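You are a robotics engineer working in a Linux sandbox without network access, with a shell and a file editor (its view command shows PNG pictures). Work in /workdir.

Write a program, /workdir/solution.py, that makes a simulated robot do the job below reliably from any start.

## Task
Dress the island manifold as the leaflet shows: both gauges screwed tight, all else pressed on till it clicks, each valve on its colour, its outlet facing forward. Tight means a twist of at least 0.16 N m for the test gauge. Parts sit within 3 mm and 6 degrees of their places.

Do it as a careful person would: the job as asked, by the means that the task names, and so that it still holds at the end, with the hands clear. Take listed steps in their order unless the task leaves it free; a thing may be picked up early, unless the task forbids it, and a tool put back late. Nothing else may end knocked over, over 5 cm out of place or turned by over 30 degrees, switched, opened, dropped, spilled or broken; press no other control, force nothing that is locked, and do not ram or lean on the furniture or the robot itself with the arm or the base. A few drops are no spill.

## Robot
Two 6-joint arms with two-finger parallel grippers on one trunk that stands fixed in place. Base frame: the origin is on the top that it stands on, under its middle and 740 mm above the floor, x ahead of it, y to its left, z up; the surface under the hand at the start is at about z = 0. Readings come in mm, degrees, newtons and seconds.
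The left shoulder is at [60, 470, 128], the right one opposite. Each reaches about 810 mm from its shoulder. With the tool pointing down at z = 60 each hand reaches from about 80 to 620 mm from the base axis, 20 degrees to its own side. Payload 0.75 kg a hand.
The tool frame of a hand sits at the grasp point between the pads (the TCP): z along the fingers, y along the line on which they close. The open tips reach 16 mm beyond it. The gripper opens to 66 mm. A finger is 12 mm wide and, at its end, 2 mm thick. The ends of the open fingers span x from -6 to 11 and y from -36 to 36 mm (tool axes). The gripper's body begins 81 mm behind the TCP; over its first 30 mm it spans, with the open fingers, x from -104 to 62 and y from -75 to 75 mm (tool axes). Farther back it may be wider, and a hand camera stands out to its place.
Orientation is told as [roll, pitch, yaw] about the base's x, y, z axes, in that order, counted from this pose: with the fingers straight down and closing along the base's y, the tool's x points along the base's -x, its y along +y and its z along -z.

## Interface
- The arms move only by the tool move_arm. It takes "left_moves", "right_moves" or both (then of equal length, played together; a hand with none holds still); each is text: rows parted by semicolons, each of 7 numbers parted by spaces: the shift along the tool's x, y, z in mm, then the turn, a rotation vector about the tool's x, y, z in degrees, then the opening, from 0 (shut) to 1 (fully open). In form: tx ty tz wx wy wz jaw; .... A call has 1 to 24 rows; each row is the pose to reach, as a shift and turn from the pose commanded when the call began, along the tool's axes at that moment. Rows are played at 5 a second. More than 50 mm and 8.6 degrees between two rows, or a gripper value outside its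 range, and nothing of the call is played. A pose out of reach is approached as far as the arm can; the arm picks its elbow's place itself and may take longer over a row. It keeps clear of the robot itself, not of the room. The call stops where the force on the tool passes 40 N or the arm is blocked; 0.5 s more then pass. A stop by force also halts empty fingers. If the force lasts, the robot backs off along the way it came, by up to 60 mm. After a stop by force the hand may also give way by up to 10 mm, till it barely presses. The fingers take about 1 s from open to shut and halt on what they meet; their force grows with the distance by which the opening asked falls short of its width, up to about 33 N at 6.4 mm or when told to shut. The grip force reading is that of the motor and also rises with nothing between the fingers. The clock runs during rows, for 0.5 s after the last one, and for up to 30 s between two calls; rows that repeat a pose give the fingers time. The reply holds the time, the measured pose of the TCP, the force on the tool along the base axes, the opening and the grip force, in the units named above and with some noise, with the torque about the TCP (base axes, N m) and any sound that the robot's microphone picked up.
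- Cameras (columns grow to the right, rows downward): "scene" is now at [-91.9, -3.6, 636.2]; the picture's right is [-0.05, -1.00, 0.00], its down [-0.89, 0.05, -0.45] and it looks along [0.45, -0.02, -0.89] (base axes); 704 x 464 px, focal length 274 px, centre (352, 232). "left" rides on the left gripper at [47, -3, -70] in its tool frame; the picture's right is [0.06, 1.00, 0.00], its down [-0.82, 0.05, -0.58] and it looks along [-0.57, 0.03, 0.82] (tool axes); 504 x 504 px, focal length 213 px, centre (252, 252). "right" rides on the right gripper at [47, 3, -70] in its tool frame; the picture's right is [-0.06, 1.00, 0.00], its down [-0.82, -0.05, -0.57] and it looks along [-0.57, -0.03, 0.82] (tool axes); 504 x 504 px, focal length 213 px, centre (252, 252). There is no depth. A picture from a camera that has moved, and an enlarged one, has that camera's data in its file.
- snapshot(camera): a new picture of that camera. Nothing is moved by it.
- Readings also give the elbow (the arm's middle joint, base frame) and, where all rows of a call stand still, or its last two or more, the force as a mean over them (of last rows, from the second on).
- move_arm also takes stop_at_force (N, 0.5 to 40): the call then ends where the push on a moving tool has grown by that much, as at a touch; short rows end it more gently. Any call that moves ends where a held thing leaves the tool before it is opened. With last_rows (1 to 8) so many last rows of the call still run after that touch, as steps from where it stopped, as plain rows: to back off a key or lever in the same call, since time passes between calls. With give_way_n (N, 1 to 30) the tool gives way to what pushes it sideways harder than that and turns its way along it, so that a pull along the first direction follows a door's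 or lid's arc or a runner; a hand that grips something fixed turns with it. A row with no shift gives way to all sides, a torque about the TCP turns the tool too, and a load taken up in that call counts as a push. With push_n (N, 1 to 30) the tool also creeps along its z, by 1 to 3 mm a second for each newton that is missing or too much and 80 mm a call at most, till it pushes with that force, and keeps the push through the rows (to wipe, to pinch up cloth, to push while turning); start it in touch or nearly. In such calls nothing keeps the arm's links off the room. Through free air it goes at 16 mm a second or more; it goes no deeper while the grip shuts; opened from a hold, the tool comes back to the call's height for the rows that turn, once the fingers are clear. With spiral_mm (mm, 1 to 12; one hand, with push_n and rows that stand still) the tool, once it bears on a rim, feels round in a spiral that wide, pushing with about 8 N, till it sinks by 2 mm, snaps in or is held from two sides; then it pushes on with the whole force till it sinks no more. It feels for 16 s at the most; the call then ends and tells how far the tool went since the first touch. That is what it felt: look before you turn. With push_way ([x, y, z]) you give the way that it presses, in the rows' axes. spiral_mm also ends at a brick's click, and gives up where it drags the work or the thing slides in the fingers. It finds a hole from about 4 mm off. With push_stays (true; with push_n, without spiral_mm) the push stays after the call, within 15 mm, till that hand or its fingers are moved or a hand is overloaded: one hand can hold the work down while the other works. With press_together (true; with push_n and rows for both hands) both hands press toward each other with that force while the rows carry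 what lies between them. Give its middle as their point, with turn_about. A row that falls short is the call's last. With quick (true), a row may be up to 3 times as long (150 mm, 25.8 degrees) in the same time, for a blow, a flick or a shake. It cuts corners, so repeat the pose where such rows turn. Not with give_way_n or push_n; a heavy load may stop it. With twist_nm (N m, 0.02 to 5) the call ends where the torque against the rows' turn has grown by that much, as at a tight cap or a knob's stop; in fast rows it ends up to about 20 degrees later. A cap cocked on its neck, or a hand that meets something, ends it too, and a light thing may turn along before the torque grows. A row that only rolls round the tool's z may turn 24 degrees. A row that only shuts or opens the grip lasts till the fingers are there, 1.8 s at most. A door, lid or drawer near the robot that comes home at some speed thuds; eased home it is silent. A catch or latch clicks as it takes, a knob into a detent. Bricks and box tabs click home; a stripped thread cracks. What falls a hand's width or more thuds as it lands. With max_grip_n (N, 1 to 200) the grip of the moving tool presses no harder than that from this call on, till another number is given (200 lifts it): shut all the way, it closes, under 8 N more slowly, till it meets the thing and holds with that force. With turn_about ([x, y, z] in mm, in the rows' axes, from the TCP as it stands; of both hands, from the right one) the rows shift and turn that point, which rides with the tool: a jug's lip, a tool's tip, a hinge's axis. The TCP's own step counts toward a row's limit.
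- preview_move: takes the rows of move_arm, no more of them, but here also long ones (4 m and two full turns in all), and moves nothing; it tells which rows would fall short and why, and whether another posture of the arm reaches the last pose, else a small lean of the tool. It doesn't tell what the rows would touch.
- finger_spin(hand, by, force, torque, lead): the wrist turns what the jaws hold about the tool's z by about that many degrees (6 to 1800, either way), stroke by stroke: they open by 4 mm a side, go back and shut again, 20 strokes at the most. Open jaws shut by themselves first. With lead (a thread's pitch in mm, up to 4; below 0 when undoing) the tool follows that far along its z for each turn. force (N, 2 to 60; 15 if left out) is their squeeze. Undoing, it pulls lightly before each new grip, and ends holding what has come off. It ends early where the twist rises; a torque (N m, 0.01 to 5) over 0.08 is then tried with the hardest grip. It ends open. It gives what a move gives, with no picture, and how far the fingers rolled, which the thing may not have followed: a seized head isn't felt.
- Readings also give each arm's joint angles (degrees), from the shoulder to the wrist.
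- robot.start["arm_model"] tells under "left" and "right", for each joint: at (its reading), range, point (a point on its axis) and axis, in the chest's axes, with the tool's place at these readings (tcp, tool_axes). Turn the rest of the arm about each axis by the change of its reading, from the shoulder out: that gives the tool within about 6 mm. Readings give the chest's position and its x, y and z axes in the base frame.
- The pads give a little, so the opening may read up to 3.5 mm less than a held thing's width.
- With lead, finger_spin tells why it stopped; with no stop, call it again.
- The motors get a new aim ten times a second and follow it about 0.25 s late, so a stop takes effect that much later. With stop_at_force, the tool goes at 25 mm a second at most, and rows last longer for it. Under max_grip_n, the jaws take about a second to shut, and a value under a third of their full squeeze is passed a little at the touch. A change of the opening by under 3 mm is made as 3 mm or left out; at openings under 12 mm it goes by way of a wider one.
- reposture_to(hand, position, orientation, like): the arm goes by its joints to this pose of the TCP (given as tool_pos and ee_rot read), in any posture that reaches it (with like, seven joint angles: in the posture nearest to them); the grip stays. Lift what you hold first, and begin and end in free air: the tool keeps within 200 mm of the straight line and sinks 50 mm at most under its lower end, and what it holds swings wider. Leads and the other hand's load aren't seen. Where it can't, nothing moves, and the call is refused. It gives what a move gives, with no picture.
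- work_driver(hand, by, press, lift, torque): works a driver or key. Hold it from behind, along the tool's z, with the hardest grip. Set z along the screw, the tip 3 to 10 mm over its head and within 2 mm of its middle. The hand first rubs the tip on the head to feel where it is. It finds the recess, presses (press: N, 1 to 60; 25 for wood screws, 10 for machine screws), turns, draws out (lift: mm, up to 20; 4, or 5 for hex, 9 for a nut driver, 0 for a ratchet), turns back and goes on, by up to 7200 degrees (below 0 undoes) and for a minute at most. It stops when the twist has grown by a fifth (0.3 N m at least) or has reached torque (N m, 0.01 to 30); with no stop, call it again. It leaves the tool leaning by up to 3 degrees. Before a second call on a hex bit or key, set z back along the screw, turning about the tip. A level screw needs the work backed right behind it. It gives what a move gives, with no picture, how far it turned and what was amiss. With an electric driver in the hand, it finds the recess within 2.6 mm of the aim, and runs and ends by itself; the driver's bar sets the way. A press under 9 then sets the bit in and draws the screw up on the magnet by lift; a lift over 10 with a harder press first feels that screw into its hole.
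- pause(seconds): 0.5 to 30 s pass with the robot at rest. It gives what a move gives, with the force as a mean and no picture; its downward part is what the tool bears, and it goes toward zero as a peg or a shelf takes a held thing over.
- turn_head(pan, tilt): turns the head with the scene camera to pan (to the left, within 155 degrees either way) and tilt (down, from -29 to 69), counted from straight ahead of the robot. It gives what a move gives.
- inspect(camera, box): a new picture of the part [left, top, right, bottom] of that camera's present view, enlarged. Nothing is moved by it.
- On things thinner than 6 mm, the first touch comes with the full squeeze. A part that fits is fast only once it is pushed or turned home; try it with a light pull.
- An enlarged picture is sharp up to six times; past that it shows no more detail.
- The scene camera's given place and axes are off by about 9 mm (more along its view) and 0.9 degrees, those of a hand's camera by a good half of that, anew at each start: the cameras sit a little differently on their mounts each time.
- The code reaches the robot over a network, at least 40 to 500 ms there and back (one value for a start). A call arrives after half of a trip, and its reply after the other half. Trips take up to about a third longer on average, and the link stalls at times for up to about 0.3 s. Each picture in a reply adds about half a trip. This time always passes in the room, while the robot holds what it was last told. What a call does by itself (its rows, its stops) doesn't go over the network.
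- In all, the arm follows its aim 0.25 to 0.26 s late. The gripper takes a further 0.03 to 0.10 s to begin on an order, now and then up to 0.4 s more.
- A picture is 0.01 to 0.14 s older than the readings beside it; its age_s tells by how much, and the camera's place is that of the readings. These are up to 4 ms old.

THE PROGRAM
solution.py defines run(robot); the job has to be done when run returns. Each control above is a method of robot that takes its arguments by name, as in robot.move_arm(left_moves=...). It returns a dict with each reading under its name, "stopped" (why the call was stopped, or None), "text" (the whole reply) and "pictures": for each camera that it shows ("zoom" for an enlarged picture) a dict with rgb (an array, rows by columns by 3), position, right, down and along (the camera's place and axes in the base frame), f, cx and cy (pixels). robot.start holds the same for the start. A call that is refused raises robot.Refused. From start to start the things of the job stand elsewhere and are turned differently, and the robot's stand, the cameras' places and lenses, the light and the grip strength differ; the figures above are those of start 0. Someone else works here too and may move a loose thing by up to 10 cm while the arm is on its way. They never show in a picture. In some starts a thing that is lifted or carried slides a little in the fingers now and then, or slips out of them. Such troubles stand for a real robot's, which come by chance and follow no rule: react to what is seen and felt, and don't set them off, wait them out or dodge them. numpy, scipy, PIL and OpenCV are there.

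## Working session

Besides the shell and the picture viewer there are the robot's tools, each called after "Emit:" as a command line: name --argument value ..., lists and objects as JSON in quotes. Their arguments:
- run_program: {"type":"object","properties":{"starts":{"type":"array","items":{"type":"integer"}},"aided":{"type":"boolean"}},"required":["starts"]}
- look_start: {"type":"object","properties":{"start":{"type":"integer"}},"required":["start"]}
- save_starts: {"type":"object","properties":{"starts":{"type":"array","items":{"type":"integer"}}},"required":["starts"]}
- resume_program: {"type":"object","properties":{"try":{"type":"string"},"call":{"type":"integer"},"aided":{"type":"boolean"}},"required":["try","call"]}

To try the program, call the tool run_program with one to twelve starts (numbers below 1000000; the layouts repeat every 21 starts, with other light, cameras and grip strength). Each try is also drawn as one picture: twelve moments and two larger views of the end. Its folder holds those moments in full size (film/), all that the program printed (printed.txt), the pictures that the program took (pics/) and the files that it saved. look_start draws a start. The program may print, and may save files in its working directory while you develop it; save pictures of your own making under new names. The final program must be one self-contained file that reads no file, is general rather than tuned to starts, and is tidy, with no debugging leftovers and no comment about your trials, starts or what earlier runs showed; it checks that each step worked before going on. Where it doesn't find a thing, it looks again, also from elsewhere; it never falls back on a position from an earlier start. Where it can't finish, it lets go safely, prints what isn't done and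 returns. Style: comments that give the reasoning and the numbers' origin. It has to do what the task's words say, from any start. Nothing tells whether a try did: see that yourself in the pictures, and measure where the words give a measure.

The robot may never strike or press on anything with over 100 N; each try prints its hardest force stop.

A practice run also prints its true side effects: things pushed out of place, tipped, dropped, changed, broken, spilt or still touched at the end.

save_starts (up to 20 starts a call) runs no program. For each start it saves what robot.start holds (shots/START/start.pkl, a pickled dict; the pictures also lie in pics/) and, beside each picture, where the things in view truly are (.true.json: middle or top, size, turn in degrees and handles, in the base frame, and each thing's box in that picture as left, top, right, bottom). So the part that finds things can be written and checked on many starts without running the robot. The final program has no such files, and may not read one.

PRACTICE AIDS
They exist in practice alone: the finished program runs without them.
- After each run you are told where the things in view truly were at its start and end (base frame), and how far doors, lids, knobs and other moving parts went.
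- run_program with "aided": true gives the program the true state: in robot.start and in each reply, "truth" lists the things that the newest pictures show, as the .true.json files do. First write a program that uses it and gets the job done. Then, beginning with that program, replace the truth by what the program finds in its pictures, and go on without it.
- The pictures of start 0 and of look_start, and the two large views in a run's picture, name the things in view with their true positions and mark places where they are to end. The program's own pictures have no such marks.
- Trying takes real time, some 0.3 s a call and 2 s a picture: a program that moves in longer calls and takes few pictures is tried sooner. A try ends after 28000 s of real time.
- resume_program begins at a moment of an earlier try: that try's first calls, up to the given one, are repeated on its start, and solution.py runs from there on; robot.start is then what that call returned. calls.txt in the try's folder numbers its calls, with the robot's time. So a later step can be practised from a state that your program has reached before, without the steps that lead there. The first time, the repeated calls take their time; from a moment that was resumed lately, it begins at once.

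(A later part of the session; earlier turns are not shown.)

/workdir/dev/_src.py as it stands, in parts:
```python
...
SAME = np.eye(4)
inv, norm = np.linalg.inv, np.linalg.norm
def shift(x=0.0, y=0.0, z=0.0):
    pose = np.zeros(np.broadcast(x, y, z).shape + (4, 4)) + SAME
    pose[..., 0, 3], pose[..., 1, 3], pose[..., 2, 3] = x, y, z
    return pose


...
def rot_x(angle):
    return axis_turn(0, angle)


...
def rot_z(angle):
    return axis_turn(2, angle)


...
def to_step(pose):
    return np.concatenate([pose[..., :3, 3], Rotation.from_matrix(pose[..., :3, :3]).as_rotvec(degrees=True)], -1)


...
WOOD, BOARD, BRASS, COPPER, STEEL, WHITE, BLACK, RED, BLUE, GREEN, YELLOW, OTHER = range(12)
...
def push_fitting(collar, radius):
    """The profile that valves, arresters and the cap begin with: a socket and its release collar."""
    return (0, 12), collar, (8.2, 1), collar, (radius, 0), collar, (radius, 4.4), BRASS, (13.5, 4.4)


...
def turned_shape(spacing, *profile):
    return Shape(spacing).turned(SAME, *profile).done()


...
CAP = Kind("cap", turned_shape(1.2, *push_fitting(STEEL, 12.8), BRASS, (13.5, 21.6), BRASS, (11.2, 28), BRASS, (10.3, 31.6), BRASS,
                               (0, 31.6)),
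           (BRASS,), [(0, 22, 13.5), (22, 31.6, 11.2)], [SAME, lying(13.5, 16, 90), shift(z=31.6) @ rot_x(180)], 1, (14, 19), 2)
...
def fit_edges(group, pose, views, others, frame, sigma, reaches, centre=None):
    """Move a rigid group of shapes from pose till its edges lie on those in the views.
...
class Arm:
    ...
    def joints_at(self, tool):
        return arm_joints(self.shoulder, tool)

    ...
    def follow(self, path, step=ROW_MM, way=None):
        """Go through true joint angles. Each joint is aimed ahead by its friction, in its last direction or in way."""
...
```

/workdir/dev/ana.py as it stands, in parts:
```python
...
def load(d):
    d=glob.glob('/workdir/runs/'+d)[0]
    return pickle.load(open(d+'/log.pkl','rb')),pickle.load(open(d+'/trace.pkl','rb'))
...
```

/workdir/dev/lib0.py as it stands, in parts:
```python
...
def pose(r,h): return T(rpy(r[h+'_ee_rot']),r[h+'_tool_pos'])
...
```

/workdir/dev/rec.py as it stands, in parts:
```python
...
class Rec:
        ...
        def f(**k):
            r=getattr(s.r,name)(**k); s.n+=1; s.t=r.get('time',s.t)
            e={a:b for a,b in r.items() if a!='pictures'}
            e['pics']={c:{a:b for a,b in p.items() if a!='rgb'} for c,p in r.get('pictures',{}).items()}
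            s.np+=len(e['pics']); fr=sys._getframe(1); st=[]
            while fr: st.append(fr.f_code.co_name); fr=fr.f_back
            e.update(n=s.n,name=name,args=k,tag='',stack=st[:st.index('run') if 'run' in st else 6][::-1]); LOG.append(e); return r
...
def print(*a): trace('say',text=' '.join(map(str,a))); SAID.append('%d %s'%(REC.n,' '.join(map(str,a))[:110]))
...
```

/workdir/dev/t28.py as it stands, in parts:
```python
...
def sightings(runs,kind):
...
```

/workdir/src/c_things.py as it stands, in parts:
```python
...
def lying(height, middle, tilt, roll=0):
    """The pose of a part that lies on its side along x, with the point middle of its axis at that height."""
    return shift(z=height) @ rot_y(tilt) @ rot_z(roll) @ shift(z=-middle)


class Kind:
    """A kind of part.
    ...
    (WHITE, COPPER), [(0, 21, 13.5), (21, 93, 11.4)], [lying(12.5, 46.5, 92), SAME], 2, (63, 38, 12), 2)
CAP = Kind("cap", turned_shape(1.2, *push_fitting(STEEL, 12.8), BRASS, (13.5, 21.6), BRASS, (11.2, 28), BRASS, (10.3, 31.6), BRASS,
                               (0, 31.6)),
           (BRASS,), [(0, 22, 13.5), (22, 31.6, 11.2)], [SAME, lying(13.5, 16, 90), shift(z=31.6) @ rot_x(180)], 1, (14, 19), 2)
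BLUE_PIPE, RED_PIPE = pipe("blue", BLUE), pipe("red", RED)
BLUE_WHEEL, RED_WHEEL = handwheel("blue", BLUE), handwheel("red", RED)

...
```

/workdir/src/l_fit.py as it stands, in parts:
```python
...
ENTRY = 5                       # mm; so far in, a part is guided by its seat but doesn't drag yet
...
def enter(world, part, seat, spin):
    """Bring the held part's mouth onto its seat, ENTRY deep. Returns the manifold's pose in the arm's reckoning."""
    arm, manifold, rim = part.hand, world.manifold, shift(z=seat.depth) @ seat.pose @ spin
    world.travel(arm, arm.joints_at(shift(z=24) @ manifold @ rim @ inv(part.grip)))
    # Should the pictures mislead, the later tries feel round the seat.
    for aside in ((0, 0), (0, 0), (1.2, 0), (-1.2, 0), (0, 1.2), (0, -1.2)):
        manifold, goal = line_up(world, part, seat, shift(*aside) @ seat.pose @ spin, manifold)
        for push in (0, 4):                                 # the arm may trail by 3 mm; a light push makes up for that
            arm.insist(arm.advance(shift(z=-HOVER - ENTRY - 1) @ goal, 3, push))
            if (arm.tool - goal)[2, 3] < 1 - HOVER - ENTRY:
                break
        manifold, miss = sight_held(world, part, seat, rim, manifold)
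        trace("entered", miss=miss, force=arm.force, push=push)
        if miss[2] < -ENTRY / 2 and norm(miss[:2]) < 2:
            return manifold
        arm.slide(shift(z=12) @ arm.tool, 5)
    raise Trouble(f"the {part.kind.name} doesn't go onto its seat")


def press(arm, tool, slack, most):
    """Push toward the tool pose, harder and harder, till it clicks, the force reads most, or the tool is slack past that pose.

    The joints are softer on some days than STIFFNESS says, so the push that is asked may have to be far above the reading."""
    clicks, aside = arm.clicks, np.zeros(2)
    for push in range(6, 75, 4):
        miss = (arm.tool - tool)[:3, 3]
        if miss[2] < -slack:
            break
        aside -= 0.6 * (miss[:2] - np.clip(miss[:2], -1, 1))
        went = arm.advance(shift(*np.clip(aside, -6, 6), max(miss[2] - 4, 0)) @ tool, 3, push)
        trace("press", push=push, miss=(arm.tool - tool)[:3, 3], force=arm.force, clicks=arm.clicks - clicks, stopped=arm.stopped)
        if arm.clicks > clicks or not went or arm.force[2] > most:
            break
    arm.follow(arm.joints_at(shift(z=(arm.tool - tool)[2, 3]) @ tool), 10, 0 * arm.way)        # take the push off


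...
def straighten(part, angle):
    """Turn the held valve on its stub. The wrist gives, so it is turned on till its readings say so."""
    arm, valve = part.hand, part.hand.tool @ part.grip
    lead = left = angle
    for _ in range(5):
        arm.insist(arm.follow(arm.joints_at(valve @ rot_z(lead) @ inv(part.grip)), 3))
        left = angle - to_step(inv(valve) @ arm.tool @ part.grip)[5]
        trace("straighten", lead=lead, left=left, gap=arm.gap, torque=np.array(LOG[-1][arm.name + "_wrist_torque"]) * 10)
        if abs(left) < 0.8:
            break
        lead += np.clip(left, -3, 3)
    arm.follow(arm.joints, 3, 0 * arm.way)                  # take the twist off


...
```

View /workdir/pics/a.png

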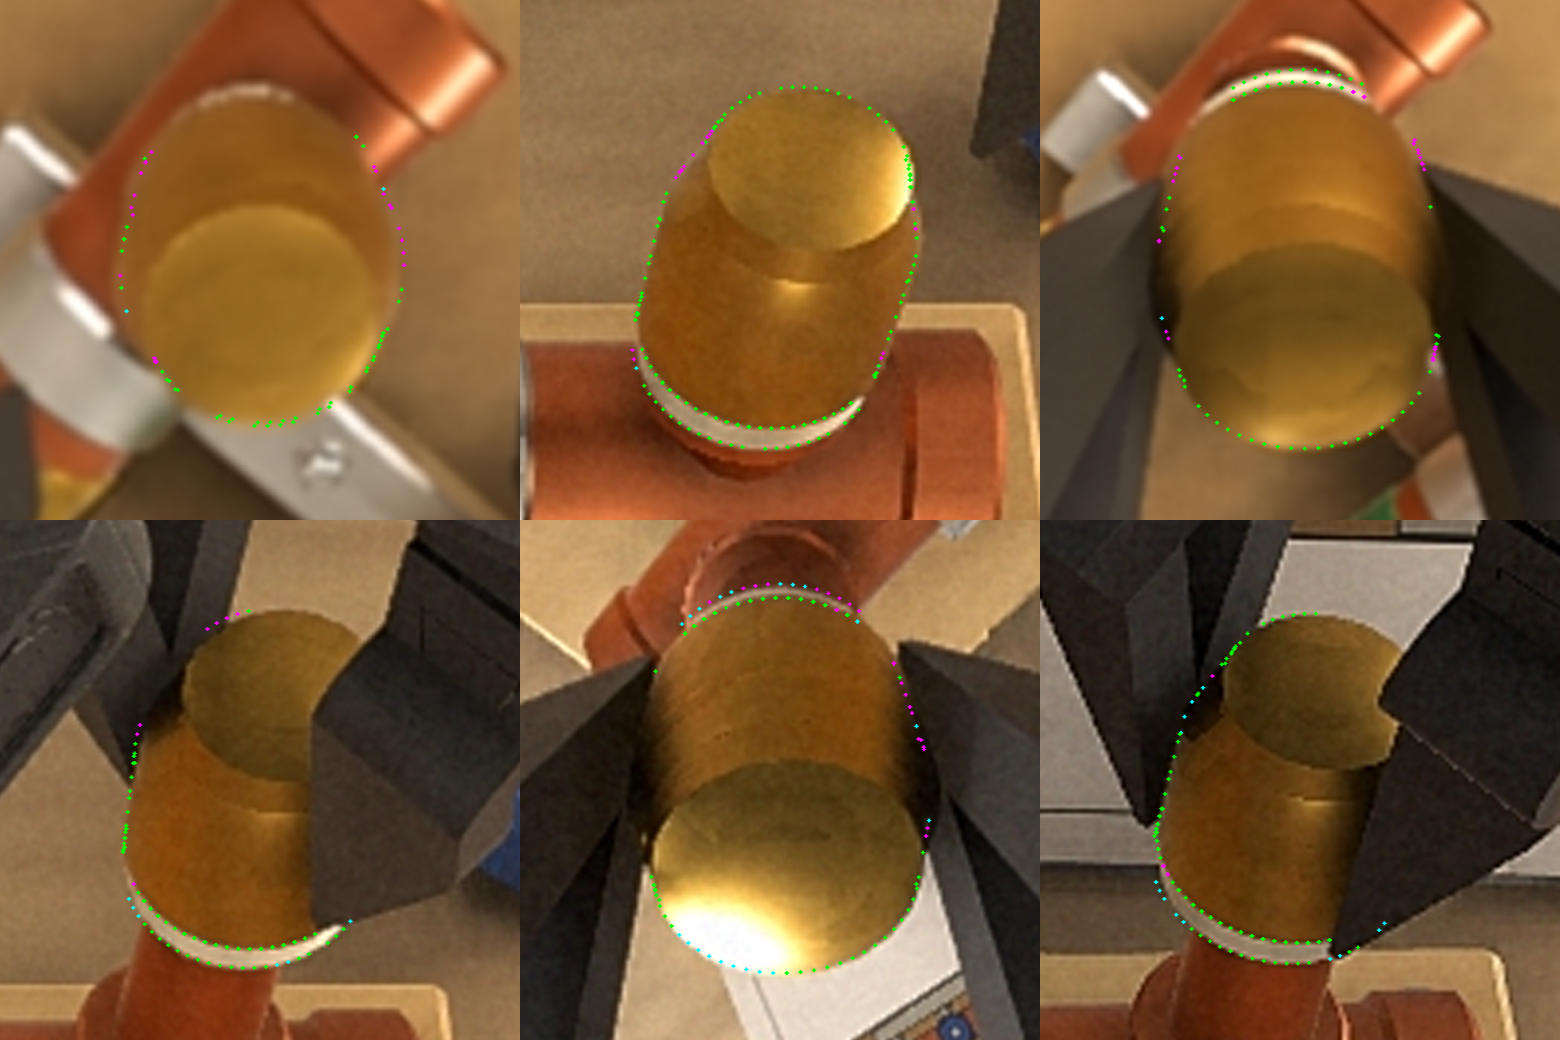

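```bash
cd /workdir/dev; export OMP_NUM_THREADS=1 OPENBLAS_NUM_THREADS=1; cat > t31.py <<'E'
from t28 import *
S=sightings(['026_start5','026_start6','026_start3','026_start16'],CAP)
F=[s for s in S if s['fixed']]; H=[s for s in S if not s['fixed']]
shapes=[CAP.shape,
 turned_shape(1.2,(0,12),WHITE,(8.2,1),WHITE,(13.1,0.6),WHITE,(13.15,4),BRASS,(13.3,19.5),BRASS,(11,27),BRASS,(10.5,29.7),BRASS,(0,29.7)),
 turned_shape(1.2,(0,12),WHITE,(8.2,1),WHITE,(12.8,0),WHITE,(13.1,4),BRASS,(13.3,19.5),BRASS,(11,26),BRASS,(10.5,29.7),BRASS,(0,29.7)),
 turned_shape(1.2,*push_fitting(WHITE,13),BRASS,(13.5,19.4),BRASS,(11,26.5),BRASS,(10.5,29.7),BRASS,(0,29.7)),
]
for sh in shapes:
  M=[]
  for s in F:
        g=fit_edges([(sh,SAME)],s['pose'],s['views'],s['others'],s['pose'],(3,3,4,3,3,8),(4,2,1.2,1)); M.append([*to_step(inv(s['pose'])@g.pose),g.share,g.count])
  print('seated',np.mean(M,0),np.std(M,0))
  M=[]
  for s in H:
        g=fit_edges([(sh,SAME)],s['pose'],s['views'],s['others'],s['pose'],(3,3,4,3,3,8),(4,2,1.2,1)); M.append([*g.pose[:3,3],*g.pose[:2,2]*57.3,g.share,g.count])
  M=np.array(M); print('held',np.mean(M,0)[-2:]); 
  print(np.round(M[:,:2]-M[:,:2].mean(0),1).T[:,7:])
E
time python3 t31.py
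```

```text
seated [ -1.19   0.63  -1.08   0.4    2.87  -0.01   0.89 143.  ] [0.06 0.04 0.13 0.18 0.48 2.44 0.07 2.55]
held [  0.72 106.31]
[[  5.9   0.3   1.1   2.    3.   -1.   -0.5  -0.3  -0.5   2.2   1.3  -1.4  -1.3  -0.9  -1.8  -2.2  -2.2  -1.5  -0.2  -2.9  -2.2  -1.5]
 [  1.7   6.3   5.1   4.3   4.3   5.7   5.2   4.9   6.5   4.9   5.3   5.1   6.    7.1   7.    8.    8.8   4.5   5.4 -40.9 -39.1 -40.3]]
seated [ -0.06   0.19  -0.06  -0.49   0.31  -1.4    0.91 160.75] [0.27 0.11 0.26 0.19 0.58 2.01 0.05 9.18]
held [  0.72 114.97]
[[  5.7   1.2   0.5   1.2   1.7  -1.9  -1.8  -1.7  -1.1   0.7   1.2  -2.   -1.9  -1.7  -2.1  -0.8  -1.   -0.7   1.   -2.1  -2.   -1.4]
 [  2.    6.    5.1   4.8   4.9   6.    5.4   5.6   6.7   5.5   5.3   5.3   6.2   7.4   7.    7.4   7.8   4.2   4.6 -41.2 -39.2 -40.5]]
seated [ -0.34   0.26  -0.15  -0.29   0.96  -0.08   0.89 156.  ] [0.19 0.12 0.21 0.28 0.47 3.54 0.02 2.92]
held [  0.74 115.66]
[[  5.7   1.3   0.2   1.    2.2  -1.9  -2.   -1.9  -1.1   0.7   0.9  -2.1  -2.2  -1.7  -1.5  -1.2  -1.2  -0.5   0.8  -2.   -2.1  -1.5]
 [  2.1   6.    5.3   4.9   4.6   6.1   5.6   5.5   6.7   5.6   5.3   5.4   6.4   7.5   7.2   7.5   7.8   3.9   4.4 -41.3 -39.1 -40.4]]
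seated [ -0.43   0.4   -0.11  -0.06   1.09   0.18   0.91 151.75] [0.14 0.08 0.2  0.27 0.43 1.02 0.04 3.77]
held [  0.77 111.83]
[[  5.9   0.9   0.2   0.9   2.1  -2.3  -2.   -2.3  -1.4   0.5   1.   -2.3  -2.3  -2.1  -2.3  -1.2  -1.1  -0.3   0.9  -1.8  -1.7   0. ]
 [  2.    5.9   5.5   5.    4.6   5.9   5.5   5.4   6.8   5.5   5.5   5.3   6.3   7.3   7.3   7.8   8.    3.8   4.5 -41.2 -39.4 -40.9]]
real	0m36.305s
user	0m33.110s
sys	0m3.143s
```

```bash
cd /workdir/dev; export OMP_NUM_THREADS=1 OPENBLAS_NUM_THREADS=1; python3 - <<'E'
import ana,numpy as np,collections
for r in ('026_start5','026_start6','026_start3','026_start16'):
    L,T=ana.load(r); out=[]
    for i,e in enumerate(L):
        if e['name']=='move_arm' and 'let_go' in e['stack'] and 'set_jaw' in e['stack'] and 'fit_part' in e['stack']:
            h='left' if 'left_moves' in e['args'] else 'right'
            z=lambda k:L[k][h+'_tool_pos'][2]
            out.append('%.1f/%.1f(%.0f)'%(z(i-1)-z(i-2),z(i)-z(i-1),L[i-1][h+'_force'][2]))
    print(r,' '.join(out))
E
```

```text
026_start5 0.0/0.2(0) 0.1/-0.1(-4) 0.1/-0.1(2) 0.1/-0.1(-9) -0.5/0.2(-3) 0.3/0.4(-0) 0.1/0.0(-4) 0.3/0.1(-0) 0.1/0.1(1) 0.1/0.1(1) 0.2/0.2(-4) -0.5/0.1(-3) 0.3/0.0(-0) 0.4/0.1(3) 0.3/0.0(-6) 0.3/0.1(4) 0.0/0.2(-4)
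026_start6 0.0/0.2(0) -0.1/0.0(2) -0.4/0.0(-5) -0.2/0.0(-8) 0.2/0.1(-8) -0.4/0.0(-3) 0.0/0.3(-7) 0.0/0.2(1) -1.2/1.1(-2) 0.1/0.2(-5) 0.0/0.2(-6) -0.1/0.1(-1) -3.1/1.8(-0) 0.2/0.3(-6) 0.0/0.1(3) 0.1/0.1(1) 0.1/-0.1(-4)
026_start3 0.0/-0.1(0) 0.0/0.2(-1) 0.0/0.0(3) 0.0/0.2(-4) 0.2/0.0(-2) 0.1/0.5(-2) -0.2/0.7(2) -0.2/0.2(-2) 0.1/0.3(2) 0.1/0.2(-2) -0.3/0.1(-1) 0.1/0.1(-1) 0.1/0.0(-3) 0.1/0.1(-4) 0.0/-0.2(-10) 0.1/0.3(-4) 0.1/0.0(-1)
026_start16 0.1/0.0(1) 0.0/0.4(-1) 0.3/0.2(-9) 0.3/0.1(-7) 0.1/0.1(-4) 0.4/0.5(1) 0.0/0.7(-1) 0.0/0.5(-6) 0.1/0.3(-7) 0.1/0.1(-4) 0.1/0.2(0) 0.1/-0.1(-10) 0.1/0.2(-11) 0.1/0.0(1) 0.1/0.0(-8) 0.1/0.0(-4) -0.5/0.1(-7)
```

```bash
cd /workdir/src; python3 - <<'E'
def sub(p,a,b):
    s=open(p).read(); assert s.count(a)==1,(p,a,s.count(a)); open(p,'w').write(s.replace(a,b))
s=open('c_things.py').read(); a=s.index('CAP = Kind('); b=s.index('BLUE_PIPE, RED_PIPE')
open('c_things.py','w').write(s[:a]+'''CAP = Kind("cap", turned_shape(
    1.2, (0, 12), WHITE, (8.2, 1), WHITE, (13.1, 0.6), WHITE, (13.15, 4), BRASS, (13.3, 19.5), BRASS, (11, 27), BRASS, (10.5, 29.7),
    BRASS, (0, 29.7)),
    (BRASS,), [(0, 21, 13.5), (21, 30, 11.2)], [SAME, lying(13.5, 15, 90), shift(z=30) @ rot_x(180)], 1, (14, 19), 2)
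'''+s[b:])
sub('l_fit.py','''        if miss[2] < -ENTRY / 2 and norm(miss[:2]) < 2:''','''        if miss[2] < -ENTRY / 2 and norm(miss[:2]) < 3.5:   # below the rim and not beside it''')
sub('l_fit.py','''    arm.follow(arm.joints_at(shift(z=(arm.tool - tool)[2, 3]) @ tool), 10, 0 * arm.way)        # take the push off''',
'''    ease_off(arm, shift(z=(arm.tool - tool)[2, 3]) @ tool)''')
sub('l_fit.py','''def press(arm, tool, slack, most):''','''def ease_off(arm, tool):
    """Stop pushing or twisting at this pose, but go on bearing down a little: a pull of 5 N may undo a click."""
    arm.follow(arm.joints_at(shift(z=-2) @ tool), 10, 0 * arm.way)


def press(arm, tool, slack, most):''')
sub('l_fit.py','''arm.joints_at(valve @ rot_z(lead) @ inv(part.grip)), 3))''','''arm.joints_at(shift(z=-4) @ valve @ rot_z(lead) @ inv(part.grip)), 3))''')
sub('l_fit.py','''    arm.follow(arm.joints, 3, 0 * arm.way)                  # take the twist off''','''    ease_off(arm, arm.tool)''')
sub('l_fit.py','''"""Turn the held valve on its stub. The wrist gives, so it is turned on till its readings say so."""''','''"""Turn the held valve on its stub, bearing down on it. The wrist gives, so it is turned on till its readings say so."""''')
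E
cd ../dev; python3 build.py rec.py
```

```text
2406 lines
```

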